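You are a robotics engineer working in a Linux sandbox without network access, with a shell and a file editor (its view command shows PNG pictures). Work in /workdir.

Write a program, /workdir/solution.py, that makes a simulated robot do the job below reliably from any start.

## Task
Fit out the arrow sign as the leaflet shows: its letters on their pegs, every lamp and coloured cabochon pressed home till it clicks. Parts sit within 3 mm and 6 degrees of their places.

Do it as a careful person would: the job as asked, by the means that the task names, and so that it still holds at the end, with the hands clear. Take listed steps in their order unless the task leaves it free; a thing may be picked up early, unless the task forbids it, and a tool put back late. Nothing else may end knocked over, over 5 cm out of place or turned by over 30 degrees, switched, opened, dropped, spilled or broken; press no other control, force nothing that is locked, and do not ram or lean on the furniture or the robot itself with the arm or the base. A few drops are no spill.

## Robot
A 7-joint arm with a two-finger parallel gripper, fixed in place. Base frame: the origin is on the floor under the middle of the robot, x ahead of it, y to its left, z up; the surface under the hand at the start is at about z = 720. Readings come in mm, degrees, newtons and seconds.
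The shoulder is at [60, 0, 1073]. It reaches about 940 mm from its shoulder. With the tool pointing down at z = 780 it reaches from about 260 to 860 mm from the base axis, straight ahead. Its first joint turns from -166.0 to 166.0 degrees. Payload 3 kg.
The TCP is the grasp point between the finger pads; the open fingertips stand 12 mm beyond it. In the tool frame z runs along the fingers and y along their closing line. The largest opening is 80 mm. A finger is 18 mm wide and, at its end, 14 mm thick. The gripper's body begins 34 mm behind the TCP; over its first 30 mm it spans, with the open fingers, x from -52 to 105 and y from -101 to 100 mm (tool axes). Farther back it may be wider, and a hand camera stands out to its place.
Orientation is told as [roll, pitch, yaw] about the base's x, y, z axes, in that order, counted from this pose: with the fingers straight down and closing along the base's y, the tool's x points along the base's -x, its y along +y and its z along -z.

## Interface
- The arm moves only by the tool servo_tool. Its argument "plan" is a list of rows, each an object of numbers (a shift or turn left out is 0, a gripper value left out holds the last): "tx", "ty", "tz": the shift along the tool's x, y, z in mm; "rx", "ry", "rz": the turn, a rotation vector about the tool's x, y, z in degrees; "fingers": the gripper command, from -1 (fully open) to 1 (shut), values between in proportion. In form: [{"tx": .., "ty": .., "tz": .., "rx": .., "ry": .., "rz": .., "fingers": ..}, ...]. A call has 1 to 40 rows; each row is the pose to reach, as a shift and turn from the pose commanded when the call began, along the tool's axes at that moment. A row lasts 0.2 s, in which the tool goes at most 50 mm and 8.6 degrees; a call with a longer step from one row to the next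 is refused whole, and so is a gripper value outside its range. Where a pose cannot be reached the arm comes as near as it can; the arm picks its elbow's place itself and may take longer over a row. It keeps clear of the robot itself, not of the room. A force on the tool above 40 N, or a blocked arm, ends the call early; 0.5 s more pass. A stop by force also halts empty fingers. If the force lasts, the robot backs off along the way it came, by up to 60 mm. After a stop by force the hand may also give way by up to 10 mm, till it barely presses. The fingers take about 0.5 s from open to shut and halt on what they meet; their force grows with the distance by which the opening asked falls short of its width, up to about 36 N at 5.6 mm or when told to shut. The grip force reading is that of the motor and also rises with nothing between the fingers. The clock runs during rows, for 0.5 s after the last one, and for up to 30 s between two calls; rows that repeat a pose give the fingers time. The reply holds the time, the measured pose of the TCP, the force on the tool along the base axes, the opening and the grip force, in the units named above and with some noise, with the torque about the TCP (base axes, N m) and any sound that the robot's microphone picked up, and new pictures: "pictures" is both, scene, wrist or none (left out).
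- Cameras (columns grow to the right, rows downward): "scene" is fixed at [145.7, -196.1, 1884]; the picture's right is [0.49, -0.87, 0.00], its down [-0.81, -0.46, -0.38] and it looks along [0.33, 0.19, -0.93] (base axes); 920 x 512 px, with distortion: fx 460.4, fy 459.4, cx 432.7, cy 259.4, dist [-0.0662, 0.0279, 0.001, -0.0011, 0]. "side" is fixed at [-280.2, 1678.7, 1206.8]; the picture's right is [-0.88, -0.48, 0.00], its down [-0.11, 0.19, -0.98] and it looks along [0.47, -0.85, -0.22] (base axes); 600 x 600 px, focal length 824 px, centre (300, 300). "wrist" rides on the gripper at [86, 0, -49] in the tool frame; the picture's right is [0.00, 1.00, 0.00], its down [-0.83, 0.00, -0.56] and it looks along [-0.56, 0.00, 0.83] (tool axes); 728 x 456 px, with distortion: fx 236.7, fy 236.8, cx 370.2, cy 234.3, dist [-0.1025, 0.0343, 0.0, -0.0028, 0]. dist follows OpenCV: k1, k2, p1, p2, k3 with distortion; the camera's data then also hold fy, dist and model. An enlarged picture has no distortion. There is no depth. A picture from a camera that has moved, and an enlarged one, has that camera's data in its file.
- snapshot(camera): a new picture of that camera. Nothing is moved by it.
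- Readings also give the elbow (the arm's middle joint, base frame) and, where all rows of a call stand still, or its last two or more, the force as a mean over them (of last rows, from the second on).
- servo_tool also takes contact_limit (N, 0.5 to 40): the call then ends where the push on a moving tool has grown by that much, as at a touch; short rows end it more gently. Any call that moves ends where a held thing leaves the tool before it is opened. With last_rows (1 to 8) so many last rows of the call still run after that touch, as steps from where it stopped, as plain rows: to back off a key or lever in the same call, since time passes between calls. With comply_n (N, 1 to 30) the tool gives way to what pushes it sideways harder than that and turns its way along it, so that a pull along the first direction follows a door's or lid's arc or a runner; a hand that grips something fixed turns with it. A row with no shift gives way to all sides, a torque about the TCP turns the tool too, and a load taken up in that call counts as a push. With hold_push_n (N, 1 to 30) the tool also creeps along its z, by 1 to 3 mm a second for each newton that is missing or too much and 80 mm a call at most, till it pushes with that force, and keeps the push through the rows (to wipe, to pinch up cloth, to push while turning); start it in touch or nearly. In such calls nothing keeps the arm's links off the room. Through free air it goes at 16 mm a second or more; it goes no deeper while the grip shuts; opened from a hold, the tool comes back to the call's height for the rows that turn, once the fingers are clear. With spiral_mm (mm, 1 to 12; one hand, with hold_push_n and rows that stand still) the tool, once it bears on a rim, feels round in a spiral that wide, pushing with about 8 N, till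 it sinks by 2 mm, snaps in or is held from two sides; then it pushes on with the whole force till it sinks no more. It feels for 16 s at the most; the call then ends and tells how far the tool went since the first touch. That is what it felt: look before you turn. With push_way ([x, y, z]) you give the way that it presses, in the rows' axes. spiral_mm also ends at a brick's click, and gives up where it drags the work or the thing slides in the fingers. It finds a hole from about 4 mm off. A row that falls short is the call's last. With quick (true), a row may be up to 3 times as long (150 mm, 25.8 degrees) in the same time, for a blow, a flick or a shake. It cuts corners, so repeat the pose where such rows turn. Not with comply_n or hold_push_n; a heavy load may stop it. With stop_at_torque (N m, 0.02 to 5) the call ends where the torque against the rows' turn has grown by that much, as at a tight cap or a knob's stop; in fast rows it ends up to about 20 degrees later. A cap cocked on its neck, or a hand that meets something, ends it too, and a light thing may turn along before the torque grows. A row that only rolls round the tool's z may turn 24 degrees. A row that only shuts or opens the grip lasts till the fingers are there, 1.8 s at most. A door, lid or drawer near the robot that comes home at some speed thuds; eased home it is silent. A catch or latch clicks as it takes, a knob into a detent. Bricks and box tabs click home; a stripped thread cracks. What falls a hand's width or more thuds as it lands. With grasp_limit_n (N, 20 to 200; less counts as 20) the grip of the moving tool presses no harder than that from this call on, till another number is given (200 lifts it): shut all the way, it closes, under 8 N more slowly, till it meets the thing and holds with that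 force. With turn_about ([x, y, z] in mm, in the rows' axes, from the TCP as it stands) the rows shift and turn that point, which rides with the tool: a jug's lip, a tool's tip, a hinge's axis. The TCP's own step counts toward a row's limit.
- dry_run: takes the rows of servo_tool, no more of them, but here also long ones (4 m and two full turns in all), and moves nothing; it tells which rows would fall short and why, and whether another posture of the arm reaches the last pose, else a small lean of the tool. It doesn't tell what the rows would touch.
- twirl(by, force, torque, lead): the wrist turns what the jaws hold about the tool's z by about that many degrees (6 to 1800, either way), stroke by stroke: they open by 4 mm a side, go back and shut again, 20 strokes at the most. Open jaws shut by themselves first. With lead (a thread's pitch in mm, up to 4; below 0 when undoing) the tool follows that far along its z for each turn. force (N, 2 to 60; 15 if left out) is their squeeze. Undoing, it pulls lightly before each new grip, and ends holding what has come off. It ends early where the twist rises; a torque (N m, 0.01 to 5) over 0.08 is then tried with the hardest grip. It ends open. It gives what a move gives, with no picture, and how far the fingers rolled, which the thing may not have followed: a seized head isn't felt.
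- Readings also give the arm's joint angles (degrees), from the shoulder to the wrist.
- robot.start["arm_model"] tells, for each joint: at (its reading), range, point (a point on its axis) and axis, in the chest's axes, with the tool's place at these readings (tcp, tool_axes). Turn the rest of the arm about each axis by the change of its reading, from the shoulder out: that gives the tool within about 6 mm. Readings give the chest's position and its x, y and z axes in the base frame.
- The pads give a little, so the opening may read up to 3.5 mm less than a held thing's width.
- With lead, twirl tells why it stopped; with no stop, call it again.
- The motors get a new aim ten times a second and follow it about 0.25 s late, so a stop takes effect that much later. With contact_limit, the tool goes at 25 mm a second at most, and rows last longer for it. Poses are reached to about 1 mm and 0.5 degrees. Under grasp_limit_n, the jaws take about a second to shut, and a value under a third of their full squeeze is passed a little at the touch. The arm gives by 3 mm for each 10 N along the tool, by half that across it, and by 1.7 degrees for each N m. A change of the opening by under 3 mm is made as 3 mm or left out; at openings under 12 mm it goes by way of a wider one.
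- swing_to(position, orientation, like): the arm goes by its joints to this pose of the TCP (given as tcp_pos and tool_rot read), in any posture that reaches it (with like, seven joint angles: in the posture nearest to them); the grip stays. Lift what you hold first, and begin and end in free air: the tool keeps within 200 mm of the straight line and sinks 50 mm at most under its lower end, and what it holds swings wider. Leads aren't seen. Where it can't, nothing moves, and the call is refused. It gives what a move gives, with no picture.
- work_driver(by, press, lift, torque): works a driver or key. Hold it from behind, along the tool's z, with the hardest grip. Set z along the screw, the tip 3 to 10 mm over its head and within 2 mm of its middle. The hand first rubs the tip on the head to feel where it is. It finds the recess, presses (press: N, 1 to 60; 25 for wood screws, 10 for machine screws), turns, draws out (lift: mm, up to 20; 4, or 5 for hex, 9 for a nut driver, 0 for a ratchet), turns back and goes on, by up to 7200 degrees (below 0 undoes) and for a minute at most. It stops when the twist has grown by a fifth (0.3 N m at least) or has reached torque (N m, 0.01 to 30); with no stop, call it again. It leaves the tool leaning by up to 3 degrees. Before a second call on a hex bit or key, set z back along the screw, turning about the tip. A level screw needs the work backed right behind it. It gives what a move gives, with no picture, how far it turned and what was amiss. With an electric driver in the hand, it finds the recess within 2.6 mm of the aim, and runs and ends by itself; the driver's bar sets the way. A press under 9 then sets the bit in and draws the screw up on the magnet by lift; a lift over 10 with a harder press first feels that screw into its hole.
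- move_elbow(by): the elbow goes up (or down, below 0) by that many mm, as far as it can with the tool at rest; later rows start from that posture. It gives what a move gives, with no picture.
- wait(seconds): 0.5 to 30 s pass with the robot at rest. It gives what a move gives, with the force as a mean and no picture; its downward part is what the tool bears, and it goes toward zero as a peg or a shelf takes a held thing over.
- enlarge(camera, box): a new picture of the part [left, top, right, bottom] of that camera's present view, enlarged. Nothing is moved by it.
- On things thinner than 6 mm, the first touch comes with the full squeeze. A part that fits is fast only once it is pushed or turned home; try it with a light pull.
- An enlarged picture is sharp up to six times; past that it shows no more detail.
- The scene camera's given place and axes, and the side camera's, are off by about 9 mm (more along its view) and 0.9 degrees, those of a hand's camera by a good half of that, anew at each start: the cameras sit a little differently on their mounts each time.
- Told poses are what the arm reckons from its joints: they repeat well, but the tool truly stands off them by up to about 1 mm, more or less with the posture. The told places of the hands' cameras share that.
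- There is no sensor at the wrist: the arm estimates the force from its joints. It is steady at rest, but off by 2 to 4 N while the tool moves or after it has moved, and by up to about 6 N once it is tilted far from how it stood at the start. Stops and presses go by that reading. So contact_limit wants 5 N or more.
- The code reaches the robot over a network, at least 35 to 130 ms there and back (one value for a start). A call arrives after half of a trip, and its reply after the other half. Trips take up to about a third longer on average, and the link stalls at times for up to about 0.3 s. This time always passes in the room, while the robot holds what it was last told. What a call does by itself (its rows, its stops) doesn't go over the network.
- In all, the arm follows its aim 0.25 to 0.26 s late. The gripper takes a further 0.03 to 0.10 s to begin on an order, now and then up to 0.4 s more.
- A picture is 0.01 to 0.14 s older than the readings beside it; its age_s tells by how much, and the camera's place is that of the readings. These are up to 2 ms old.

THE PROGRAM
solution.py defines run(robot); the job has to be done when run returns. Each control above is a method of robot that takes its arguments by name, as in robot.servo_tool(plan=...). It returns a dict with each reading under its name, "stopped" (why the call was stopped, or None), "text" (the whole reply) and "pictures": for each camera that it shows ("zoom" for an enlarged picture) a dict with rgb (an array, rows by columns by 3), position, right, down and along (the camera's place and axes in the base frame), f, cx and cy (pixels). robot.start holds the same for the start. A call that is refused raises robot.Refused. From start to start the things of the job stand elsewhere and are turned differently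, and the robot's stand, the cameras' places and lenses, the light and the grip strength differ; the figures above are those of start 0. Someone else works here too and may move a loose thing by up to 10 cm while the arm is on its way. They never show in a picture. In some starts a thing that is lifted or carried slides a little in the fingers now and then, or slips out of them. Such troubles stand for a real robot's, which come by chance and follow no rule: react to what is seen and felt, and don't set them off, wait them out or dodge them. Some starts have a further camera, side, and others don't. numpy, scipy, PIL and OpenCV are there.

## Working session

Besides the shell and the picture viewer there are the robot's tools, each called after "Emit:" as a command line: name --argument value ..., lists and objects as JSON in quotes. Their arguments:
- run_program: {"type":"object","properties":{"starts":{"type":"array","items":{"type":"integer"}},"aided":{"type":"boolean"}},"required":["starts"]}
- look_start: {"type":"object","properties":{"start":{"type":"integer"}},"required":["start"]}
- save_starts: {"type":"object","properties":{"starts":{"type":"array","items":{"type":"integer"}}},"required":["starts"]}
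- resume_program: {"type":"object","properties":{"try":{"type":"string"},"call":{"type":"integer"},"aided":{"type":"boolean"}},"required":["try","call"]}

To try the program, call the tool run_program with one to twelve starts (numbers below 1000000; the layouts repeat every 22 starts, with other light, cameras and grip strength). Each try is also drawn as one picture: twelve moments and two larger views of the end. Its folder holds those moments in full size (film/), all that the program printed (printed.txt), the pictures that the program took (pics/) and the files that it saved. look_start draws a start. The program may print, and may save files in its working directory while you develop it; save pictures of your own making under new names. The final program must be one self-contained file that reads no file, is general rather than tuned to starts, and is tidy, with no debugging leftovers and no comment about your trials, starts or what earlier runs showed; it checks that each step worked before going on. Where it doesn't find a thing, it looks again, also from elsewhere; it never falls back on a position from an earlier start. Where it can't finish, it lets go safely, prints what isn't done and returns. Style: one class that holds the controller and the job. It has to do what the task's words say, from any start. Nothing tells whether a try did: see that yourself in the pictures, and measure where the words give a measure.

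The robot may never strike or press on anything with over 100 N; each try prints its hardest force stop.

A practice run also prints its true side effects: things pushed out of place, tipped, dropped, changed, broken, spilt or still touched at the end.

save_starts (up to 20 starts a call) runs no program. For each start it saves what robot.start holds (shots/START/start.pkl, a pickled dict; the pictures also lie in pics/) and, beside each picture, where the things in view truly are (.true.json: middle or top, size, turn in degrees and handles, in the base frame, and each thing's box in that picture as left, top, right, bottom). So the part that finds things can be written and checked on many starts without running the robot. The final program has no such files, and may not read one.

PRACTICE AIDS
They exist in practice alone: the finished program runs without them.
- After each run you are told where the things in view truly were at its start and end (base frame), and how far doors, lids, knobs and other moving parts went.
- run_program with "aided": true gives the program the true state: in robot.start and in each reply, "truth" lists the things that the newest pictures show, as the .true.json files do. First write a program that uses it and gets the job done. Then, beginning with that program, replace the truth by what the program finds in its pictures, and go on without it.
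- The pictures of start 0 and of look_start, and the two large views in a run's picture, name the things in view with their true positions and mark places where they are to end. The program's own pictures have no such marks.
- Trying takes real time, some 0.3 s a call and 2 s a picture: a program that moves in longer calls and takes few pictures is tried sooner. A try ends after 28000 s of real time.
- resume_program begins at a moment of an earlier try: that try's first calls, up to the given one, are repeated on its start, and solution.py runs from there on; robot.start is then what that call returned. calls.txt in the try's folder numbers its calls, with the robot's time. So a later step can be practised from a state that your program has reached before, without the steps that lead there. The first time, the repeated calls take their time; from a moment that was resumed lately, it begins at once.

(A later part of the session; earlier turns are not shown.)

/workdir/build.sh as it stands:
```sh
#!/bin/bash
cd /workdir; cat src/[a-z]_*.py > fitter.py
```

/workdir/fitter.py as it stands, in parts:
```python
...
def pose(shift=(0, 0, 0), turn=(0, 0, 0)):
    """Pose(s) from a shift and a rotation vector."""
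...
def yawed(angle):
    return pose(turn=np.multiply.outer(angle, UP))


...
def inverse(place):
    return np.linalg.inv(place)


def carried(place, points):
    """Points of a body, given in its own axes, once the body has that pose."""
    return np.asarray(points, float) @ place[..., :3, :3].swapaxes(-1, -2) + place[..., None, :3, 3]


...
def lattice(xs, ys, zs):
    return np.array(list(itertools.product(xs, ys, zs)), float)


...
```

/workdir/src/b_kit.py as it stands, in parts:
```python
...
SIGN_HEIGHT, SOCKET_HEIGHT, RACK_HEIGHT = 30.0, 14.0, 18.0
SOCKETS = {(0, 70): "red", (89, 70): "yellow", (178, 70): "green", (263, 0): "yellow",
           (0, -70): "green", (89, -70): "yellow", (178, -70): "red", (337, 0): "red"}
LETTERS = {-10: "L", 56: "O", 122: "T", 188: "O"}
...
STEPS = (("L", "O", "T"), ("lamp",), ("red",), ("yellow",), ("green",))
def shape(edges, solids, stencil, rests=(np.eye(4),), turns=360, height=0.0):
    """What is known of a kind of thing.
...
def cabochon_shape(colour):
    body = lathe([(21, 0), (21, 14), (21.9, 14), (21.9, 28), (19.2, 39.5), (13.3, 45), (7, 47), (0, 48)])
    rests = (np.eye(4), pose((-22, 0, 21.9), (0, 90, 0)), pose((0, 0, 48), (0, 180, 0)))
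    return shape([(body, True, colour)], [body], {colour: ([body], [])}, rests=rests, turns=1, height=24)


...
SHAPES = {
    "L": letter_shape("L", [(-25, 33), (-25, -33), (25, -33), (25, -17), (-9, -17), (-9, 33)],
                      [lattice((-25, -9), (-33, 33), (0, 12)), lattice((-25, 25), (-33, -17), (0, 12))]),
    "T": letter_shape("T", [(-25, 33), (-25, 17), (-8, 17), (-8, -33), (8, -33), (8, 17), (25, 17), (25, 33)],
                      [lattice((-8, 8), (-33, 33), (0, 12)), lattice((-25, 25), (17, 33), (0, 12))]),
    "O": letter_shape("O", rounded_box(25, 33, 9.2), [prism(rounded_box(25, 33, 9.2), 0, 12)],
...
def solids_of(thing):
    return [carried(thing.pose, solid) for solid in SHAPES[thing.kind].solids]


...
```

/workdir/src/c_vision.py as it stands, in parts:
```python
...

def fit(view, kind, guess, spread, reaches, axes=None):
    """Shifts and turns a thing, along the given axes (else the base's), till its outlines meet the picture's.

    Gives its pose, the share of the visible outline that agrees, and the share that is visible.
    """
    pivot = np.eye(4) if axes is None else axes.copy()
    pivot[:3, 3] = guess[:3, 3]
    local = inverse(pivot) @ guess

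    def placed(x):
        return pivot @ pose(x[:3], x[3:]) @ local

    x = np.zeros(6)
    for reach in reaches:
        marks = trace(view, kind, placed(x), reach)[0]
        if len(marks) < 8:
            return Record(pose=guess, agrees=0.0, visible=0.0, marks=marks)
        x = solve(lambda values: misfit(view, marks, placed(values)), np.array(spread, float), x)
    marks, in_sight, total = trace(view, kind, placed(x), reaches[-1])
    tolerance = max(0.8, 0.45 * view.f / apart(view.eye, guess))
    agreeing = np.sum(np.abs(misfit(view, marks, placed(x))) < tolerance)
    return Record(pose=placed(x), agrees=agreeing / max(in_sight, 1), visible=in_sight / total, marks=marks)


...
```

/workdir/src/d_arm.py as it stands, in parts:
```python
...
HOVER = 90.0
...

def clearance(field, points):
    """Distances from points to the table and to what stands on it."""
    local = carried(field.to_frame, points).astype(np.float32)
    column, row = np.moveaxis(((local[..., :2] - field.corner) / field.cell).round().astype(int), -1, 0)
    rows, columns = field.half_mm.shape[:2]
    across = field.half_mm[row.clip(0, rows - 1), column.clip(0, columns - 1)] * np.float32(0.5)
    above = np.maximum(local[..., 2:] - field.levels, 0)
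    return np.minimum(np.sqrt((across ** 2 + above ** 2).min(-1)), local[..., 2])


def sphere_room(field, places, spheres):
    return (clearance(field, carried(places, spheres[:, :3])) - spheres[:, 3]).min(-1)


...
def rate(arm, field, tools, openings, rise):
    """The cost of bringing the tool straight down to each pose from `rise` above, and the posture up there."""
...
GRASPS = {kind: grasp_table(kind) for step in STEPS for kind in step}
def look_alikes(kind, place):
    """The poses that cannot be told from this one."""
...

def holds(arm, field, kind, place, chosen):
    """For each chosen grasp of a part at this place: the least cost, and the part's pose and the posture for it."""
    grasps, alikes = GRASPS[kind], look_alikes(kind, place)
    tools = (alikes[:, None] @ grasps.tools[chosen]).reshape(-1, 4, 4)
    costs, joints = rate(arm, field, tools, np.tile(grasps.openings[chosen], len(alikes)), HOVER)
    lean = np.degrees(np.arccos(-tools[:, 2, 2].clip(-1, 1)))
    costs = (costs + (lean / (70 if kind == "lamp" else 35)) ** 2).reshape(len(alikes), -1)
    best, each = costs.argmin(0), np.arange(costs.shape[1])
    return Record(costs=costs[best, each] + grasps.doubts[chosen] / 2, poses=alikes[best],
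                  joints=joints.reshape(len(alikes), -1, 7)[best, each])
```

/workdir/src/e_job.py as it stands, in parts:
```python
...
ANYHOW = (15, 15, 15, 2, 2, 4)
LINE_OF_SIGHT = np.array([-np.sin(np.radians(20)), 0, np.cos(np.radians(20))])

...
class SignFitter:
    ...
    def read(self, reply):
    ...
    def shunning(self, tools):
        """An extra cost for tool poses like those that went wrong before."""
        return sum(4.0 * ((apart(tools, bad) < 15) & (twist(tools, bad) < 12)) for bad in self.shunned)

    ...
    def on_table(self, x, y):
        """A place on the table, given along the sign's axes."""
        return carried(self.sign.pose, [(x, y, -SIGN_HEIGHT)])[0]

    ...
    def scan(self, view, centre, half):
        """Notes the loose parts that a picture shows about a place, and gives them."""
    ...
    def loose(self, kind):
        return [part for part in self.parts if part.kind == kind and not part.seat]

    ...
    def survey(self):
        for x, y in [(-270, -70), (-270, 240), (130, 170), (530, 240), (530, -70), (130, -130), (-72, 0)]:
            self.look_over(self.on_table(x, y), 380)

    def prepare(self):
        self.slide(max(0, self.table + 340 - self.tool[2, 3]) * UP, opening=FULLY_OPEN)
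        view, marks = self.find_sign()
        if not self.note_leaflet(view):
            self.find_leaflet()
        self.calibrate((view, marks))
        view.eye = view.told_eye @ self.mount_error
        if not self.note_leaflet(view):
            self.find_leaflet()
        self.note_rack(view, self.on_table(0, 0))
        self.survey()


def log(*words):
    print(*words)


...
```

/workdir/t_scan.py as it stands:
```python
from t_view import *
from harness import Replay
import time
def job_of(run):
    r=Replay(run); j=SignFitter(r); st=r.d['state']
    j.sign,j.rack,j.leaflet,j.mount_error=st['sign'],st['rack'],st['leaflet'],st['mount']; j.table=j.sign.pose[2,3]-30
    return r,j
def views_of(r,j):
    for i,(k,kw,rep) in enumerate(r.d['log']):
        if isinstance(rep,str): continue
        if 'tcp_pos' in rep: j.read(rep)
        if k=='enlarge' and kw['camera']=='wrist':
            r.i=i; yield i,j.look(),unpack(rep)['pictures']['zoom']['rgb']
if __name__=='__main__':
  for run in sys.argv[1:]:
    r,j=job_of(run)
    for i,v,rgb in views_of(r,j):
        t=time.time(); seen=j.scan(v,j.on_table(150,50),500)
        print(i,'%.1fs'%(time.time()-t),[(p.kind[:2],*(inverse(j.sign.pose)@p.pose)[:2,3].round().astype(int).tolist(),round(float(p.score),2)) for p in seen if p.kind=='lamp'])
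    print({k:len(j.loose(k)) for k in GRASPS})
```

Emit:
run_program --starts '[11,12,13,14,15,16,17,18,19,20]'

```text
start 11: the program ran to its end; ended at 56 s after 26 calls; force stops 0; side effects: none; picture: runs/013_start11/film.png
truly, at the start (base frame, mm): angled letter middle [852.0, 325.0, 726.0], turned 40.0 degrees; round letter middle [387.0, 156.0, 726.0], turned -25.0 degrees; crossed letter middle [595.0, 449.0, 726.0], turned -81.0 degrees; round letter middle [467.0, 408.0, 726.0], turned -67.0 degrees; plug-in lamp middle [388.0, 337.0, 730.0], turned 137.0 degrees; plug-in lamp middle [400.0, 265.0, 730.0], turned 100.0 degrees; plug-in lamp middle [456.0, 227.0, 730.0], turned -96.0 degrees; plug-in lamp middle [730.0, 401.0, 730.0], turned 79.0 degrees; plug-in lamp middle [444.0, 477.0, 730.0], turned -126.0 degrees; plug-in lamp middle [517.0, 223.0, 730.0], turned 129.0 degrees; plug-in lamp middle [720.0, 3.0, 730.0], turned -46.0 degrees; plug-in lamp middle [757.0, 228.0, 730.0], turned 42.0 degrees; cabochon middle [669.0, -528.0, 744.0], turned -7.0 degrees; cabochon middle [477.0, -470.0, 744.0], turned -113.0 degrees; cabochon middle [480.0, -251.0, 744.0], turned -124.0 degrees; cabochon middle [756.0, -295.0, 744.0], turned -41.0 degrees
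truly, at the end (base frame, mm): angled letter middle [852.0, 325.0, 726.0], turned 40.0 degrees; round letter middle [387.0, 156.0, 726.0], turned -25.0 degrees; crossed letter middle [595.0, 449.0, 726.0], turned -81.0 degrees; round letter middle [467.0, 408.0, 726.0], turned -67.0 degrees; plug-in lamp middle [388.0, 337.0, 730.0], turned 137.0 degrees; plug-in lamp middle [400.0, 265.0, 730.0], turned 100.0 degrees; plug-in lamp middle [456.0, 227.0, 730.0], turned -96.0 degrees; plug-in lamp middle [730.0, 401.0, 730.0], turned 79.0 degrees; plug-in lamp middle [444.0, 477.0, 730.0], turned -126.0 degrees; plug-in lamp middle [517.0, 223.0, 730.0], turned 129.0 degrees; plug-in lamp middle [720.0, 3.0, 730.0], turned -46.0 degrees; plug-in lamp middle [757.0, 228.0, 730.0], turned 42.0 degrees; cabochon middle [669.0, -528.0, 744.0], turned -7.0 degrees; cabochon middle [477.0, -470.0, 744.0], turned -113.0 degrees; cabochon middle [480.0, -251.0, 744.0], turned -124.0 degrees; cabochon middle [756.0, -295.0, 744.0], turned -41.0 degrees
1 2 1 8 3 3 2 real 106

start 12: the program ran to its end; ended at 57 s after 26 calls; force stops 0; side effects: none; picture: runs/013_start12/film.png
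truly, at the start (base frame, mm): angled letter middle [720.0, 478.0, 726.0], turned 86.0 degrees; round letter middle [556.0, 553.0, 726.0], turned 63.0 degrees; crossed letter middle [821.0, 426.0, 726.0], turned 84.0 degrees; round letter middle [525.0, 460.0, 726.0], turned -90.0 degrees; plug-in lamp middle [739.0, 327.0, 730.0], turned 26.0 degrees; plug-in lamp middle [606.0, 455.0, 730.0], turned 106.0 degrees; plug-in lamp middle [699.0, 59.0, 730.0], turned 5.0 degrees; plug-in lamp middle [409.0, 479.0, 730.0], turned -157.0 degrees; plug-in lamp middle [730.0, 555.0, 730.0], turned 141.0 degrees; plug-in lamp middle [654.0, 527.0, 730.0], turned 150.0 degrees; plug-in lamp middle [786.0, 233.0, 730.0], turned -11.0 degrees; plug-in lamp middle [694.0, 217.0, 730.0], turned 152.0 degrees; cabochon middle [672.0, -185.0, 744.0], turned 123.0 degrees; cabochon middle [708.0, -108.0, 744.0], turned -175.0 degrees; cabochon middle [519.0, -312.0, 744.0], turned 87.0 degrees; cabochon middle [679.0, -430.0, 744.0], turned -30.0 degrees
truly, at the end (base frame, mm): angled letter middle [720.0, 478.0, 726.0], turned 86.0 degrees; round letter middle [556.0, 553.0, 726.0], turned 63.0 degrees; crossed letter middle [821.0, 426.0, 726.0], turned 84.0 degrees; round letter middle [525.0, 460.0, 726.0], turned -90.0 degrees; plug-in lamp middle [739.0, 327.0, 730.0], turned 26.0 degrees; plug-in lamp middle [606.0, 455.0, 730.0], turned 106.0 degrees; plug-in lamp middle [699.0, 59.0, 730.0], turned 5.0 degrees; plug-in lamp middle [409.0, 479.0, 730.0], turned -157.0 degrees; plug-in lamp middle [730.0, 555.0, 730.0], turned 141.0 degrees; plug-in lamp middle [654.0, 527.0, 730.0], turned 150.0 degrees; plug-in lamp middle [786.0, 233.0, 730.0], turned -11.0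 degrees; plug-in lamp middle [694.0, 217.0, 730.0], turned 152.0 degrees; cabochon middle [672.0, -185.0, 744.0], turned 123.0 degrees; cabochon middle [708.0, -108.0, 744.0], turned -175.0 degrees; cabochon middle [519.0, -312.0, 744.0], turned 87.0 degrees; cabochon middle [679.0, -430.0, 744.0], turned -30.0 degrees
1 2 1 8 3 3 2 real 123

start 13: the program ran to its end; ended at 62 s after 30 calls; force stops 0; side effects: none; picture: runs/013_start13/film.png
truly, at the start (base frame, mm): angled letter middle [439.0, 684.0, 726.0], turned 60.0 degrees; round letter middle [49.0, 571.0, 726.0], turned -136.0 degrees; crossed letter middle [598.0, 451.0, 726.0], turned 32.0 degrees; round letter middle [276.0, 717.0, 726.0], turned -57.0 degrees; plug-in lamp middle [107.0, 500.0, 730.0], turned -162.0 degrees; plug-in lamp middle [230.0, 627.0, 730.0], turned 100.0 degrees; plug-in lamp middle [185.0, 496.0, 730.0], turned 140.0 degrees; plug-in lamp middle [530.0, 530.0, 730.0], turned -122.0 degrees; plug-in lamp middle [391.0, 206.0, 730.0], turned 49.0 degrees; plug-in lamp middle [176.0, 366.0, 730.0], turned 122.0 degrees; plug-in lamp middle [343.0, 779.0, 730.0], turned -163.0 degrees; plug-in lamp middle [217.0, 564.0, 730.0], turned 4.0 degrees; cabochon middle [571.0, 61.0, 744.0], turned -92.0 degrees; cabochon middle [708.0, 328.0, 744.0], turned 1.0 degrees; cabochon middle [774.0, 180.0, 744.0], turned 14.0 degrees; cabochon middle [848.0, 130.0, 744.0], turned -90.0 degrees
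truly, at the end (base frame, mm): angled letter middle [439.0, 684.0, 726.0], turned 60.0 degrees; round letter middle [49.0, 571.0, 726.0], turned -136.0 degrees; crossed letter middle [598.0, 451.0, 726.0], turned 32.0 degrees; round letter middle [276.0, 717.0, 726.0], turned -57.0 degrees; plug-in lamp middle [107.0, 500.0, 730.0], turned -162.0 degrees; plug-in lamp middle [230.0, 627.0, 730.0], turned 100.0 degrees; plug-in lamp middle [185.0, 496.0, 730.0], turned 140.0 degrees; plug-in lamp middle [530.0, 530.0, 730.0], turned -122.0 degrees; plug-in lamp middle [391.0, 206.0, 730.0], turned 49.0 degrees; plug-in lamp middle [176.0, 366.0, 730.0], turned 122.0 degrees; plug-in lamp middle [343.0, 779.0, 730.0], turned -163.0 degrees; plug-in lamp middle [217.0, 564.0, 730.0], turned 4.0 degrees; cabochon middle [571.0, 61.0, 744.0], turned -92.0 degrees; cabochon middle [708.0, 328.0, 744.0], turned 1.0 degrees; cabochon middle [774.0, 180.0, 744.0], turned 14.0 degrees; cabochon middle [848.0, 130.0, 744.0], turned -90.0 degrees
1 2 1 8 3 3 2 real 126

start 14: the program ran to its end; ended at 57 s after 30 calls; force stops 0; side effects: none; picture: runs/013_start14/film.png
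truly, at the start (base frame, mm): angled letter middle [833.0, 280.0, 726.0], turned -172.0 degrees; round letter middle [329.0, 292.0, 726.0], turned 178.0 degrees; crossed letter middle [719.0, 432.0, 726.0], turned -77.0 degrees; round letter middle [454.0, 489.0, 726.0], turned 129.0 degrees; plug-in lamp middle [476.0, 358.0, 730.0], turned 61.0 degrees; plug-in lamp middle [568.0, 418.0, 730.0], turned 60.0 degrees; plug-in lamp middle [331.0, 167.0, 730.0], turned 174.0 degrees; plug-in lamp middle [641.0, 456.0, 730.0], turned -16.0 degrees; plug-in lamp middle [691.0, 115.0, 730.0], turned 176.0 degrees; plug-in lamp middle [338.0, 83.0, 730.0], turned -148.0 degrees; plug-in lamp middle [482.0, 225.0, 730.0], turned 109.0 degrees; plug-in lamp middle [346.0, 212.0, 730.0], turned 142.0 degrees; cabochon middle [634.0, -305.0, 744.0], turned -180.0 degrees; cabochon middle [714.0, -95.0, 744.0], turned 72.0 degrees; cabochon middle [536.0, -407.0, 744.0], turned 64.0 degrees; cabochon middle [628.0, -391.0, 744.0], turned -28.0 degrees
truly, at the end (base frame, mm): angled letter middle [833.0, 280.0, 726.0], turned -172.0 degrees; round letter middle [329.0, 292.0, 726.0], turned 178.0 degrees; crossed letter middle [719.0, 432.0, 726.0], turned -77.0 degrees; round letter middle [454.0, 489.0, 726.0], turned 129.0 degrees; plug-in lamp middle [476.0, 358.0, 730.0], turned 61.0 degrees; plug-in lamp middle [568.0, 418.0, 730.0], turned 60.0 degrees; plug-in lamp middle [331.0, 167.0, 730.0], turned 174.0 degrees; plug-in lamp middle [641.0, 456.0, 730.0], turned -16.0 degrees; plug-in lamp middle [691.0, 115.0, 730.0], turned 176.0 degrees; plug-in lamp middle [338.0, 83.0, 730.0], turned -148.0 degrees; plug-in lamp middle [482.0, 225.0, 730.0], turned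 109.0 degrees; plug-in lamp middle [346.0, 212.0, 730.0], turned 142.0 degrees; cabochon middle [634.0, -305.0, 744.0], turned -180.0 degrees; cabochon middle [714.0, -95.0, 744.0], turned 72.0 degrees; cabochon middle [536.0, -407.0, 744.0], turned 64.0 degrees; cabochon middle [628.0, -391.0, 744.0], turned -28.0 degrees
1 2 1 8 3 3 2 real 120

start 15: the program ran to its end; ended at 56 s after 26 calls; force stops 0; side effects: none; picture: runs/013_start15/film.png
truly, at the start (base frame, mm): angled letter middle [380.0, 709.0, 726.0], turned -66.0 degrees; round letter middle [121.0, 471.0, 726.0], turned -179.0 degrees; crossed letter middle [497.0, 681.0, 726.0], turned 54.0 degrees; round letter middle [214.0, 553.0, 726.0], turned -36.0 degrees; plug-in lamp middle [272.0, 627.0, 730.0], turned 162.0 degrees; plug-in lamp middle [35.0, 589.0, 730.0], turned 144.0 degrees; plug-in lamp middle [224.0, 665.0, 730.0], turned 144.0 degrees; plug-in lamp middle [254.0, 345.0, 730.0], turned 133.0 degrees; plug-in lamp middle [138.0, 667.0, 730.0], turned 125.0 degrees; plug-in lamp middle [459.0, 772.0, 730.0], turned 100.0 degrees; plug-in lamp middle [327.0, 280.0, 730.0], turned -82.0 degrees; plug-in lamp middle [578.0, 489.0, 730.0], turned -3.0 degrees; cabochon middle [610.0, 35.0, 744.0], turned -122.0 degrees; cabochon middle [823.0, 162.0, 744.0], turned 152.0 degrees; cabochon middle [493.0, 64.0, 744.0], turned -36.0 degrees; cabochon middle [940.0, 102.0, 744.0], turned -129.0 degrees
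truly, at the end (base frame, mm): angled letter middle [380.0, 709.0, 726.0], turned -66.0 degrees; round letter middle [121.0, 471.0, 726.0], turned -179.0 degrees; crossed letter middle [497.0, 681.0, 726.0], turned 54.0 degrees; round letter middle [214.0, 553.0, 726.0], turned -36.0 degrees; plug-in lamp middle [272.0, 627.0, 730.0], turned 162.0 degrees; plug-in lamp middle [35.0, 589.0, 730.0], turned 144.0 degrees; plug-in lamp middle [224.0, 665.0, 730.0], turned 144.0 degrees; plug-in lamp middle [254.0, 345.0, 730.0], turned 133.0 degrees; plug-in lamp middle [138.0, 667.0, 730.0], turned 125.0 degrees; plug-in lamp middle [459.0, 772.0, 730.0], turned 100.0 degrees; plug-in lamp middle [327.0, 280.0, 730.0], turned -82.0 degrees; plug-in lamp middle [578.0, 489.0, 730.0], turned -3.0 degrees; cabochon middle [610.0, 35.0, 744.0], turned -122.0 degrees; cabochon middle [823.0, 162.0, 744.0], turned 152.0 degrees; cabochon middle [493.0, 64.0, 744.0], turned -36.0 degrees; cabochon middle [940.0, 102.0, 744.0], turned -129.0 degrees
1 2 1 8 3 3 2 real 115

start 16: the program ran to its end; ended at 51 s after 26 calls; force stops 0; side effects: none; picture: runs/013_start16/film.png
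truly, at the start (base frame, mm): angled letter middle [758.0, 402.0, 726.0], turned 149.0 degrees; round letter middle [468.0, 409.0, 726.0], turned -87.0 degrees; crossed letter middle [636.0, 300.0, 726.0], turned -5.0 degrees; round letter middle [413.0, 315.0, 726.0], turned 127.0 degrees; plug-in lamp middle [336.0, 130.0, 730.0], turned -171.0 degrees; plug-in lamp middle [335.0, 1.0, 730.0], turned -142.0 degrees; plug-in lamp middle [342.0, 176.0, 730.0], turned -134.0 degrees; plug-in lamp middle [779.0, 168.0, 730.0], turned 124.0 degrees; plug-in lamp middle [539.0, 314.0, 730.0], turned 126.0 degrees; plug-in lamp middle [872.0, 194.0, 730.0], turned -89.0 degrees; plug-in lamp middle [680.0, -79.0, 730.0], turned -68.0 degrees; plug-in lamp middle [716.0, 58.0, 730.0], turned 86.0 degrees; cabochon middle [765.0, -392.0, 744.0], turned 173.0 degrees; cabochon middle [686.0, -194.0, 744.0], turned -48.0 degrees; cabochon middle [632.0, -509.0, 744.0], turned -163.0 degrees; cabochon middle [359.0, -578.0, 744.0], turned -111.0 degrees
truly, at the end (base frame, mm): angled letter middle [758.0, 402.0, 726.0], turned 149.0 degrees; round letter middle [468.0, 409.0, 726.0], turned -87.0 degrees; crossed letter middle [636.0, 300.0, 726.0], turned -5.0 degrees; round letter middle [413.0, 315.0, 726.0], turned 127.0 degrees; plug-in lamp middle [336.0, 130.0, 730.0], turned -171.0 degrees; plug-in lamp middle [335.0, 1.0, 730.0], turned -142.0 degrees; plug-in lamp middle [342.0, 176.0, 730.0], turned -134.0 degrees; plug-in lamp middle [779.0, 168.0, 730.0], turned 124.0 degrees; plug-in lamp middle [539.0, 314.0, 730.0], turned 126.0 degrees; plug-in lamp middle [872.0, 194.0, 730.0], turned -89.0 degrees; plug-in lamp middle [680.0, -79.0, 730.0], turned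 -68.0 degrees; plug-in lamp middle [716.0, 58.0, 730.0], turned 86.0 degrees; cabochon middle [765.0, -392.0, 744.0], turned 173.0 degrees; cabochon middle [686.0, -194.0, 744.0], turned -48.0 degrees; cabochon middle [632.0, -509.0, 744.0], turned -163.0 degrees; cabochon middle [359.0, -578.0, 744.0], turned -111.0 degrees
1 2 1 8 3 3 2 real 111

start 17: the program ran to its end; ended at 56 s after 26 calls; force stops 0; side effects: none; picture: runs/013_start17/film.png
truly, at the start (base frame, mm): angled letter middle [723.0, 117.0, 726.0], turned 101.0 degrees; round letter middle [306.0, -159.0, 726.0], turned -120.0 degrees; crossed letter middle [709.0, -19.0, 726.0], turned -122.0 degrees; round letter middle [485.0, 239.0, 726.0], turned 72.0 degrees; plug-in lamp middle [524.0, 140.0, 730.0], turned 119.0 degrees; plug-in lamp middle [612.0, 253.0, 730.0], turned 64.0 degrees; plug-in lamp middle [296.0, 48.0, 730.0], turned 171.0 degrees; plug-in lamp middle [615.0, -218.0, 730.0], turned 149.0 degrees; plug-in lamp middle [402.0, -27.0, 730.0], turned 46.0 degrees; plug-in lamp middle [624.0, -16.0, 730.0], turned -159.0 degrees; plug-in lamp middle [375.0, 129.0, 730.0], turned 83.0 degrees; plug-in lamp middle [682.0, -226.0, 730.0], turned -134.0 degrees; cabochon middle [458.0, -657.0, 744.0], turned 72.0 degrees; cabochon middle [644.0, -573.0, 744.0], turned -101.0 degrees; cabochon middle [491.0, -765.0, 744.0], turned -12.0 degrees; cabochon middle [498.0, -526.0, 744.0], turned -81.0 degrees
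truly, at the end (base frame, mm): angled letter middle [723.0, 117.0, 726.0], turned 101.0 degrees; round letter middle [306.0, -159.0, 726.0], turned -120.0 degrees; crossed letter middle [709.0, -19.0, 726.0], turned -122.0 degrees; round letter middle [485.0, 239.0, 726.0], turned 72.0 degrees; plug-in lamp middle [524.0, 140.0, 730.0], turned 119.0 degrees; plug-in lamp middle [612.0, 253.0, 730.0], turned 64.0 degrees; plug-in lamp middle [296.0, 48.0, 730.0], turned 171.0 degrees; plug-in lamp middle [615.0, -218.0, 730.0], turned 149.0 degrees; plug-in lamp middle [402.0, -27.0, 730.0], turned 46.0 degrees; plug-in lamp middle [624.0, -16.0, 730.0], turned -159.0 degrees; plug-in lamp middle [375.0, 129.0, 730.0], turned 83.0 degrees; plug-in lamp middle [682.0, -226.0, 730.0], turned -134.0 degrees; cabochon middle [458.0, -657.0, 744.0], turned 72.0 degrees; cabochon middle [644.0, -573.0, 744.0], turned -101.0 degrees; cabochon middle [491.0, -765.0, 744.0], turned -12.0 degrees; cabochon middle [498.0, -526.0, 744.0], turned -81.0 degrees
1 2 1 8 3 3 2 real 111

start 18: the program ran to its end; ended at 54 s after 26 calls; force stops 0; side effects: none; picture: runs/013_start18/film.png
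truly, at the start (base frame, mm): angled letter middle [275.0, 819.0, 726.0], turned -145.0 degrees; round letter middle [31.0, 464.0, 726.0], turned -47.0 degrees; crossed letter middle [402.0, 641.0, 726.0], turned 159.0 degrees; round letter middle [171.0, 624.0, 726.0], turned -67.0 degrees; plug-in lamp middle [159.0, 323.0, 730.0], turned -73.0 degrees; plug-in lamp middle [541.0, 419.0, 730.0], turned 109.0 degrees; plug-in lamp middle [118.0, 538.0, 730.0], turned -179.0 degrees; plug-in lamp middle [372.0, 555.0, 730.0], turned -170.0 degrees; plug-in lamp middle [258.0, 699.0, 730.0], turned -141.0 degrees; plug-in lamp middle [483.0, 697.0, 730.0], turned 109.0 degrees; plug-in lamp middle [440.0, 557.0, 730.0], turned -179.0 degrees; plug-in lamp middle [508.0, 479.0, 730.0], turned -124.0 degrees; cabochon middle [640.0, 86.0, 744.0], turned -164.0 degrees; cabochon middle [701.0, 163.0, 744.0], turned 85.0 degrees; cabochon middle [825.0, -22.0, 744.0], turned 128.0 degrees; cabochon middle [825.0, 155.0, 744.0], turned 20.0 degrees
truly, at the end (base frame, mm): angled letter middle [275.0, 819.0, 726.0], turned -145.0 degrees; round letter middle [31.0, 464.0, 726.0], turned -47.0 degrees; crossed letter middle [402.0, 641.0, 726.0], turned 159.0 degrees; round letter middle [171.0, 624.0, 726.0], turned -67.0 degrees; plug-in lamp middle [159.0, 323.0, 730.0], turned -73.0 degrees; plug-in lamp middle [541.0, 419.0, 730.0], turned 109.0 degrees; plug-in lamp middle [118.0, 538.0, 730.0], turned -179.0 degrees; plug-in lamp middle [372.0, 555.0, 730.0], turned -170.0 degrees; plug-in lamp middle [258.0, 699.0, 730.0], turned -141.0 degrees; plug-in lamp middle [483.0, 697.0, 730.0], turned 109.0 degrees; plug-in lamp middle [440.0, 557.0, 730.0],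 turned -179.0 degrees; plug-in lamp middle [508.0, 479.0, 730.0], turned -124.0 degrees; cabochon middle [640.0, 86.0, 744.0], turned -164.0 degrees; cabochon middle [701.0, 163.0, 744.0], turned 85.0 degrees; cabochon middle [825.0, -22.0, 744.0], turned 128.0 degrees; cabochon middle [825.0, 155.0, 744.0], turned 20.0 degrees
1 2 1 8 3 3 2 real 107

start 19: the program ran to its end; ended at 53 s after 26 calls; force stops 0; side effects: none; picture: runs/013_start19/film.png
truly, at the start (base frame, mm): angled letter middle [112.0, 529.0, 726.0], turned 141.0 degrees; round letter middle [134.0, 639.0, 726.0], turned 161.0 degrees; crossed letter middle [274.0, 659.0, 726.0], turned 167.0 degrees; round letter middle [549.0, 627.0, 726.0], turned -31.0 degrees; plug-in lamp middle [371.0, 175.0, 730.0], turned -179.0 degrees; plug-in lamp middle [456.0, 704.0, 730.0], turned 43.0 degrees; plug-in lamp middle [253.0, 310.0, 730.0], turned -85.0 degrees; plug-in lamp middle [34.0, 492.0, 730.0], turned -119.0 degrees; plug-in lamp middle [590.0, 454.0, 730.0], turned -129.0 degrees; plug-in lamp middle [196.0, 506.0, 730.0], turned -79.0 degrees; plug-in lamp middle [553.0, 487.0, 730.0], turned -118.0 degrees; plug-in lamp middle [370.0, 734.0, 730.0], turned -159.0 degrees; cabochon middle [786.0, -139.0, 744.0], turned 29.0 degrees; cabochon middle [679.0, 403.0, 744.0], turned 6.0 degrees; cabochon middle [738.0, 237.0, 744.0], turned -8.0 degrees; cabochon middle [723.0, 80.0, 744.0], turned 66.0 degrees
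truly, at the end (base frame, mm): angled letter middle [112.0, 529.0, 726.0], turned 141.0 degrees; round letter middle [134.0, 639.0, 726.0], turned 161.0 degrees; crossed letter middle [274.0, 659.0, 726.0], turned 167.0 degrees; round letter middle [549.0, 627.0, 726.0], turned -31.0 degrees; plug-in lamp middle [371.0, 175.0, 730.0], turned -179.0 degrees; plug-in lamp middle [456.0, 704.0, 730.0], turned 43.0 degrees; plug-in lamp middle [253.0, 310.0, 730.0], turned -85.0 degrees; plug-in lamp middle [34.0, 492.0, 730.0], turned -119.0 degrees; plug-in lamp middle [590.0, 454.0, 730.0], turned -129.0 degrees; plug-in lamp middle [196.0, 506.0, 730.0], turned -79.0 degrees; plug-in lamp middle [553.0, 487.0, 730.0], turned -118.0 degrees; plug-in lamp middle [370.0, 734.0, 730.0], turned -159.0 degrees; cabochon middle [786.0, -139.0, 744.0], turned 29.0 degrees; cabochon middle [679.0, 403.0, 744.0], turned 6.0 degrees; cabochon middle [738.0, 237.0, 744.0], turned -8.0 degrees; cabochon middle [723.0, 80.0, 744.0], turned 66.0 degrees
1 2 1 8 3 3 2 real 131

start 20: the program ran to its end; ended at 58 s after 26 calls; force stops 0; side effects: none; picture: runs/013_start20/film.png
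truly, at the start (base frame, mm): angled letter middle [643.0, 355.0, 726.0], turned -142.0 degrees; round letter middle [458.0, 359.0, 726.0], turned 71.0 degrees; crossed letter middle [835.0, 319.0, 726.0], turned 178.0 degrees; round letter middle [405.0, 22.0, 726.0], turned 176.0 degrees; plug-in lamp middle [703.0, 444.0, 730.0], turned 173.0 degrees; plug-in lamp middle [723.0, 291.0, 730.0], turned 54.0 degrees; plug-in lamp middle [562.0, 180.0, 730.0], turned 112.0 degrees; plug-in lamp middle [471.0, 441.0, 730.0], turned 34.0 degrees; plug-in lamp middle [709.0, 20.0, 730.0], turned 153.0 degrees; plug-in lamp middle [395.0, 194.0, 730.0], turned -151.0 degrees; plug-in lamp middle [757.0, 100.0, 730.0], turned 88.0 degrees; plug-in lamp middle [842.0, 200.0, 730.0], turned 127.0 degrees; cabochon middle [440.0, -525.0, 744.0], turned -7.0 degrees; cabochon middle [636.0, -293.0, 744.0], turned 87.0 degrees; cabochon middle [706.0, -255.0, 744.0], turned -146.0 degrees; cabochon middle [747.0, -113.0, 744.0], turned -158.0 degrees
truly, at the end (base frame, mm): angled letter middle [643.0, 355.0, 726.0], turned -142.0 degrees; round letter middle [458.0, 359.0, 726.0], turned 71.0 degrees; crossed letter middle [835.0, 319.0, 726.0], turned 178.0 degrees; round letter middle [405.0, 22.0, 726.0], turned 176.0 degrees; plug-in lamp middle [703.0, 444.0, 730.0], turned 173.0 degrees; plug-in lamp middle [723.0, 291.0, 730.0], turned 54.0 degrees; plug-in lamp middle [562.0, 180.0, 730.0], turned 112.0 degrees; plug-in lamp middle [471.0, 441.0, 730.0], turned 34.0 degrees; plug-in lamp middle [709.0, 20.0, 730.0], turned 153.0 degrees; plug-in lamp middle [395.0, 194.0, 730.0], turned -151.0 degrees; plug-in lamp middle [757.0, 100.0, 730.0], turned 88.0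 degrees; plug-in lamp middle [842.0, 200.0, 730.0], turned 127.0 degrees; cabochon middle [440.0, -525.0, 744.0], turned -7.0 degrees; cabochon middle [636.0, -293.0, 744.0], turned 87.0 degrees; cabochon middle [706.0, -255.0, 744.0], turned -146.0 degrees; cabochon middle [747.0, -113.0, 744.0], turned -158.0 degrees
1 2 1 8 3 3 2 real 125
```

```bash
cd /workdir; grep -h calibrated runs/012*/log.txt runs/013*/log.txt
```

```text
calibrated [ -2.9  -0.1 -13.4  -0.2  -0.1   0.5] 0.22 [453.6 105.6 749.6] -89.9 5
calibrated [ 6.3 -3.   3.   0.1 -0.2 -0. ] 0.19 [317.1 538.1 750.8] -45.1 5
calibrated [-3.7  3.7  7.   0.2 -0.6  0.2] 0.17 [454.7 205.  749.8] -90.2 5
calibrated [ 0.3  5.  -2.4 -0.5  0.5  0.1] 0.19 [454.4   4.5 751.3] -89.9 5
calibrated [ 4.2  1.5 -7.1 -0.8  0.4 -0.4] 0.23 [603.5 205.3 750.5] -89.6 5
calibrated [-1.9  2.2 -2.3 -0.3 -0.1 -0.3] 0.17 [316.1 465.9 750.1] -44.9 5
calibrated [ 1.3 -0.7  0.6 -0.2 -0.2  0.2] 0.2 [455.7   5.4 750.8] -90.1 5
calibrated [ 3.2 -4.5  4.2 -0.3  0.2  0.1] 0.14 [317.6 466.  750.5] -45.0 5
calibrated [-0.5  1.6 -4.2  0.3  0.2 -0.1] 0.16 [403.6 255.1 750.8] -89.9 5
calibrated [-0.5 -2.  12.8  0.3 -0.2 -0.2] 0.27 [404.7 -45.2 750.1] -89.7 5
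calibrated [ 4.4  1.1 -4.   0.6 -0.1  0.4] 0.18 [555.2 156.  750.1] -89.8 5
calibrated [ 4.9  1.7  7.4  0.4 -0.   0. ] 0.28 [555.7 206.2 749.6] -89.9 5
calibrated [-0.8 -0.4  5.1  0.2 -0.   0.6] 0.2 [388.1 395.7 750.7] -45.1 5
calibrated [ 0.6 -0.5  5.1 -0.2 -0.1 -0.1] 0.18 [505.8 155.5 751.3] -90.1 5
calibrated [-6.   1.   0.3  0.4  0.4  0.2] 0.21 [390.2 397.7 750.9] -45.2 5
calibrated [ 3.  -2.7  3.1 -0.6  0.2  0. ] 0.19 [503.7  54.3 750.8] -89.8 5
calibrated [-3.7  3.4 -2.3  0.2 -0.1 -0.3] 0.26 [456.  -93.8 750.8] -90.0 5
calibrated [-2.4  3.9 -8.5  0.3 -0.6  0.5] 0.17 [317.8 395.2 750.8] -45.0 5
calibrated [-1.4 -2.6  3.9 -0.3 -0.1 -0.3] 0.27 [388.  396.7 751.3] -44.7 5
calibrated [ 2.6 -1.   5.  -0.4 -0.1 -0.1] 0.26 [554.4 106.  750.8] -90.1 5
```

```bash
cd /workdir && python3 - <<'E'
s=open('src/d_arm.py').read()
old=s[s.index("def clearance(field, points):"):s.index("def sphere_room")]
new='''def level_distances(field, local):
    column, row = np.moveaxis(((local[..., :2] - field.corner) / field.cell).round().astype(int), -1, 0)
    rows, columns = field.half_mm.shape[:2]
    return field.half_mm[row.clip(0, rows - 1), column.clip(0, columns - 1)] * np.float32(0.5)


def clearance(field, points):
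    """Distances from points to the table and to what stands on it."""
    local = carried(field.to_frame, points).astype(np.float32)
    above = np.maximum(local[..., 2:] - field.levels, 0)
    return np.minimum(np.sqrt((level_distances(field, local) ** 2 + above ** 2).min(-1)), local[..., 2])


'''
s=s.replace(old,new)
old=s[s.index("def holds(arm"):]
open('src/d_arm.py','w').write(s.replace(old,'').rstrip()+"\n\n\n")

s=open('src/c_vision.py').read()
s=s.replace('''    """Shifts and turns a thing, along the given axes (else the base's), till its outlines meet the picture's.
''','''    """Shifts and turns a thing, in the axes of `pivot` (else upright ones), till its outlines meet the picture's.
''').replace('''    pivot = np.eye(4) if axes is None else axes.copy()
    pivot[:3, 3] = guess[:3, 3]
''','''    pivot = pose(guess[:3, 3]) if pivot is None else pivot
''').replace("reaches, axes=None","reaches, pivot=None")
open('src/c_vision.py','w').write(s)

s=open('src/b_kit.py').read()
s=s.replace("rests = (np.eye(4), pose((-22, 0, 21.9), (0, 90, 0)), pose((0, 0, 48), (0, 180, 0)))","rests = (np.eye(4), pose((-22, 0, 21.9), (0, 90, 0)))")
open('src/b_kit.py','w').write(s)

s=open('src/e_job.py').read()
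tail=s[s.index("def log(*words)"):]
s=s[:s.index("def log(*words)")].rstrip()+"\n"
s=s.replace('''        self.survey()
''','''        self.survey()
        self.lay_out_seats()
''')
open('src/e_job.py','w').write(s)
open('src/z_run.py','w').write("\n\n"+tail)
open('src/f_plan.py','w').write('''
    # ------------------------------------------------------------ planning

    def lay_out_seats(self):
        places = [(kind, (x, 0, 0)) for x, kind in LETTERS.items()]
        places += [("lamp", (*socket, SOCKET_HEIGHT)) for socket in SOCKETS]
        places += [(colour, (*socket, 2)) for socket, colour in SOCKETS.items()]
        self.seats = [Record(kind=kind, pose=self.sign.pose @ pose(place), filled=False, setbacks=0) for kind, place in places]
        things = np.vstack([solid for thing in [self.sign, self.leaflet] + self.parts for solid in solids_of(thing)])
        self.tabletop = cv2.convexHull(things[:, :2].astype(np.float32))

    def holds(self, field, kind, place, chosen):
        """For all grasps of a part at this place: the cost (infinite if not chosen), the part's pose and the posture."""
        grasps, alikes = GRASPS[kind], look_alikes(kind, place)
        tools = alikes[:, None] @ grasps.tools
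        lean = np.degrees(np.arccos(-tools[..., 2, 2].clip(-1, 1)))
        tried = chosen & (lean < 70)
        costs, joints = np.full(lean.shape, np.inf), np.zeros(lean.shape + (7,))
        openings = np.broadcast_to(grasps.openings, lean.shape)
        costs[tried], joints[tried] = rate(self.arm, field, tools[tried], openings[tried], HOVER)
        costs += (lean / (70 if kind == "lamp" else 35)) ** 2 + grasps.doubts / 2 + self.shunning(tools)
        best = costs.argmin(0), np.arange(costs.shape[1])
        return Record(costs=costs[best], poses=alikes[best[0]], joints=joints[best])

    def free_places(self, field, kind):
        """Poses for setting a part down where the table is bare and easy to reach."""
        points = lattice(np.arange(-700, 900, 25), np.arange(-800, 900, 25), (self.table,))
        inside = np.array([cv2.pointPolygonTest(self.tabletop, point, True) > 35 for point in points[:, :2].tolist()])
        room = level_distances(field, carried(field.to_frame, points))[:, 0]
        merit = np.minimum(room, 100) - np.abs(np.linalg.norm((points - self.arm.shoulder)[:, :2], axis=1) - 520) / 6
        spots = []
        for index in np.argsort(-merit):
            if inside[index] and room[index] > 48 and all(np.linalg.norm(points[index] - spot) > 120 for spot in spots):
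                spots.append(points[index])
        return [pose(spot) @ yawed(angle) @ SHAPES[kind].rests[0]
                for spot in spots[:3] for angle in range(0, SHAPES[kind].turns, 30)]

    def plan(self, seat):
        """The cheapest way to bring a part to the seat, or else to a place from which that is easy."""
        kind, field = seat.kind, self.field()
        at_seat = self.holds(field, kind, seat.pose, GRASPS[kind].exact)
        seatable = np.isfinite(at_seat.costs)
        fields = [(part, self.field(without=part)) for part in self.loose(kind)]

        def way(part, start, end, extra, seat=None):
            grasp = np.argmin(start.costs + end.costs)
            return Record(cost=start.costs[grasp] + end.costs[grasp] + extra, part=part, grasp=grasp, seat=seat,
                          start=Record(pose=start.poses[grasp], joints=start.joints[grasp]),
                          end=Record(pose=end.poses[grasp], joints=end.joints[grasp]))

        ways = [way(part, self.holds(own, kind, part.pose, seatable), at_seat, 0, seat) for part, own in fields]
        if not any(direct.cost < at_seat.costs.min() + DETOUR for direct in ways):
            onward = [((self.holds(field, kind, place, seatable).costs + at_seat.costs).min(), place)
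                      for place in self.free_places(field, kind)]
            for part, own in fields:
                start = self.holds(own, kind, part.pose, True)
                best = start.costs < min(start.costs.min() + 2, np.sort(start.costs)[40])
                ways += [way(part, start, self.holds(field, kind, place, best), cost + DETOUR / 2)
                         for cost, place in sorted(onward, key=lambda entry: entry[0])[:12]]
        cheapest = min(ways, key=lambda option: option.cost, default=None)
        return cheapest if cheapest and np.isfinite(cheapest.cost) else None
''')
s=open('src/e_job.py').read()
s=s.replace("LINE_OF_SIGHT =","DETOUR = 6.0\nLINE_OF_SIGHT =")
open('src/e_job.py','w').write(s)
E
./build.sh; cat > t_plan.py <<'E'
from t_scan import *
import glob
RUNS={int(r.split('start')[1]):r for r in glob.glob('runs/01[123]_start*')}
def loaded(n):
    r,j=job_of(RUNS[n]); j.parts=r.d['state']['parts']
    if n in (0,21):
        j.parts=[]
        for i,v,rgb in views_of(r,j):
            for c in [(-200,100),(500,100)]: j.scan(v,j.on_table(*c),400)
    j.lay_out_seats(); return j
def lean(T): return round(float(np.degrees(np.arctan2(T[2,0],-T[2,2]))))
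if __name__=='__main__':
  for n in map(int,sys.argv[1:]):
    j=loaded(n); t0=time.time(); out=[]; inv=inverse(j.sign.pose)
    for step in STEPS:
        for seat in [s for s in j.seats if s.kind in step]:
            for _ in range(2):
                w=j.plan(seat)
                if not w:
                    out.append(f"NONE {seat.kind} {[((inv@p.pose)[:2,3].round().tolist(),round(np.linalg.norm(p.pose[:2,3]-(60,0)))) for p in j.loose(seat.kind)]}"); break
                g=GRASPS[seat.kind]; T=g.tools[w.grasp]
                txt=f"{seat.kind[:2]}{'' if w.seat else '>'}{w.cost:.0f}"
                if seat.kind=='lamp' or w.cost>6: txt+=f"({lean(w.start.pose@T)},{lean(w.end.pose@T)}{'' if g.exact[w.grasp] else ' d%.1f'%g.doubts[w.grasp]})"
                out.append(txt); w.part.pose=w.end.pose
                if w.seat: w.part.seat=seat; break
    print(n,'%.0fs'%(time.time()-t0),' '.join(out),flush=True)
E
(OMP_NUM_THREADS=1 python3 t_plan.py 0 1 2 3 4 5 6 7 8 9 10 > o1.txt 2>&1 &  OMP_NUM_THREADS=1 python3 t_plan.py 11 12 13 14 15 16 17 18 19 20 21 > o2.txt 2>&1; wait); cat o1.txt o2.txt
```

```text
0 17s L3 O0 T0 O0 la1(40,-48) la1(40,-48) la1(35,-53) la1(35,-53) la2(-20,68) la4(50,-38) la>5(0,0 d0.3) la2(-30,58) NONE lamp [] re0 re1 re1 ye0 ye0 ye1 gr0 gr0
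1 26s L0 O0 T1 O0 la1(40,-48) la1(40,-48) la6(30,-58) la>5(-10,-10 d1.0) la1(40,-48) la>5(10,10 d1.0) la1(-30,58) la>8(10,10 d1.2) la3(45,-43) la>7(0,0 d2.0) la2(-30,58) la>7(15,15) la1(40,-48) re0 re0 re0 ye0 ye0 ye1 gr0 gr0
2 18s L2 O0 T0 O0 la1(40,-48) la1(40,-48) la2(35,-53) la2(45,-43) la1(-25,63) la6(50,-38) la6(-30,58) la>4(10,10) la1(40,-48) re0 re1 re1 ye0 ye0 ye0 gr0 gr0
3 19s L0 O0 T1 O0 la1(40,-48) la1(40,-48) la2(35,-53) la2(-30,58) la3(-25,63) la>6(10,10) la3(45,-43) la>7(-10,-10 d0.2) la2(-30,58) la6(-25,63) re0 re0 re0 ye0 ye0 ye0 gr0 gr1
4 18s L3 O0 T0 O2 la1(40,-48) la1(35,-53) la2(-30,58) la3(45,-43) la2(-20,68) la>6(0,0 d1.0) la2(40,-48) la>6(0,0 d1.1) la2(-30,58) la>5(10,10 d1.2) la1(40,-48) re0 re0 re0 ye0 ye0 ye0 gr0 gr1
5 20s L0 O0 T1 O0 la1(40,-48) la1(40,-48) la1(35,-53) la5(30,-58) la>4(0,0) la1(-30,58) la>5(0,0) la2(45,-43) la>5(-5,-5) la2(-30,58) la>6(0,0 d2.4) la1(40,-48) re0 re0 re0 ye0 ye0 ye0 gr0 gr0
6 21s L1 O0 T0 O1 la1(35,-53) la2(35,-53) la3(-30,58) la4(35,-53) la3(-20,68) la>6(0,0 d0.2) la3(45,-43) la>8(-10,-10 d1.0) la2(-30,58) la>7(20,20 d1.8) la1(40,-48) re0 re0 re0 ye0 ye0 ye0 gr0 gr2
7 22s L1 O0 T>5 T0 O0 la1(40,-48) la1(35,-53) la2(35,-53) la2(35,-53) la1(-20,68) la>5(0,0) la2(45,-43) la>6(-10,-10 d0.2) la2(35,-53) la>6(-10,-10 d1.2) la1(40,-48) re0 re0 re0 ye0 ye0 ye0 gr0 gr0
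8 20s L0 O0 T0 O0 la1(40,-48) la1(40,-48) la2(-30,58) la3(-30,58) la4(-20,68) la>6(0,0) la3(50,-38) la>7(10,10 d1.0) la3(50,-38) la>5(10,10 d1.2) la1(40,-48) re0 re1 re1 ye0 ye1 ye1 gr0 gr2
9 23s L0 O0 T0 O2 la1(-30,58) la1(45,-43) la4(-30,58) la>5(0,0 d0.2) la1(40,-48) la6(-20,68) la>7(5,5 d1.0) la2(45,-43) la>7(10,10 d1.8) la2(-30,58) la>8(5,5) la1(40,-48) re0 re0 re0 ye0 ye0 ye1 gr0 gr1
10 29s L0 O0 T0 O2 la2(35,-53) la>4(0,0) la1(40,-48) la>4(0,0) la1(40,-48) la>5(25,25) la1(45,-43) la6(-20,68) la>8(20,20 d1.8) la2(40,-48) la>8(10,10 d3.2) la2(-30,58) la>7(10,10 d3.2) la1(40,-48) re0 re0 re0 ye0 ye0 ye0 gr0 gr1
11 26s L>6(30,30 d1.0) L0 O0 T0 O1 la1(40,-48) la2(-30,58) la3(35,-53) la>4(-5,-5) la1(40,-48) la>4(-10,-10) la1(-30,58) la>6(0,0 d1.0) la2(40,-48) la>7(10,10 d1.2) la2(35,-53) la>6(0,0 d1.8) la1(40,-48) re0 re0 re0 ye0 ye0 ye0 gr0 gr0
12 20s L0 O0 T>8(-20,-20 d2.0) T1 O0 la1(-25,63) la1(-30,58) la1(35,-53) la2(35,-53) la3(-30,58) la>5(0,0) la2(40,-48) la>6(-10,-10 d1.0) la2(-30,58) la>6(0,0 d1.2) la1(-30,58) re0 re0 re0 ye0 ye0 ye0 gr0 gr0
13 22s L0 O0 T1 O0 la1(35,-53) la1(40,-48) la3(40,-48) la2(-30,58) la>5(-25,-25) la1(-30,58) la>6(0,0 d1.0) la2(40,-48) la>6(5,5 d1.0) la2(40,-48) la>7(10,10 d2.2) la1(40,-48) re0 re0 re>9(40,40 d1.0) re0 ye0 ye0 ye0 gr0 gr0
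14 28s L2 O0 T0 O0 la1(-20,68) la>4(0,0) la1(40,-48) la>5(0,0 d0.3) la1(40,-48) la>5(0,0 d1.0) la1(45,-43) la>5(10,10 d1.0) la1(-30,58) la>7(20,20 d1.0) la2(45,-43) la>7(0,0 d1.2) la2(-30,58) la>6(15,15 d1.0) la1(40,-48) re0 re0 re0 ye0 ye0 ye1 gr0 gr0
15 22s L0 O0 T4 O1 la1(-30,58) la1(35,-53) la1(35,-53) la2(35,-53) la3(-20,68) la>5(-10,-10 d0.2) la2(40,-48) la>8(40,40 d2.0) la2(40,-48) la>10(-10,-10 d2.5) la1(40,-48) re0 re0 re0 ye0 ye0 ye0 gr0 gr>8(40,40 d1.0) gr0
16 21s L0 O0 T0 O0 la1(-20,68) la2(45,-43) la3(30,-58) la4(35,-53) la>4(5,5) la1(-30,58) la>6(-10,-10 d1.0) la2(40,-48) la>7(-15,-15) la2(-30,58) la>9(40,40 d3.8) la1(-30,58) re0 re0 re0 ye0 ye0 ye0 gr0 gr0
17 21s L0 O0 T0 O2 la1(35,-53) la1(-30,58) la1(-30,58) la3(40,-48) la3(-25,63) la4(-30,58) la>6(20,20 d1.0) la1(40,-48) la>6(10,10 d1.8) la1(40,-48) re0 re0 re0 ye0 ye0 ye1 gr0 gr3
18 23s L4 O0 T1 O0 la1(-30,58) la1(-30,58) la>4(0,0) la1(-30,58) la>4(-5,-5) la1(40,-48) la4(-20,68) la>6(0,0 d0.3) la2(40,-48) la>6(5,5 d1.0) la2(-30,58) la>7(-30,-30 d2.2) la1(-30,58) re0 re0 re0 ye0 ye0 ye0 gr0 gr0
19 21s L0 O0 T0 O3 la1(-30,58) la1(40,-48) la2(40,-48) la>4(5,5) la1(45,-43) la6(-20,68) la>5(5,5) la2(40,-48) la>5(-10,-10 d0.3) la2(-30,58) la>5(-10,-10 d1.0) la1(40,-48) re0 re0 re0 ye0 ye0 ye0 gr0 gr0
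20 20s L0 O0 T2 O2 la1(-25,63) la1(40,-48) la1(40,-48) la4(30,-58) la5(-25,63) la>5(-5,-5) la2(40,-48) la>7(-20,-20 d1.2) la2(35,-53) la>6(20,20 d1.8) la1(40,-48) re0 re0 re0 ye0 ye0 ye0 gr0 gr0
21 25s L0 O0 T1 O0 la1(40,-48) la>4(0,0) la1(-30,58) la>4(-15,-15) la1(40,-48) la>5(5,5 d1.0) la1(40,-48) la7(-25,63) la>9(10,10 d3.2) la3(45,-43) la>9(-10,-10 d0.2) la2(-30,58) NONE lamp [([50.0, 117.0], 463)] re0 re1 re0 ye0 ye0 ye2 gr0 gr1
```

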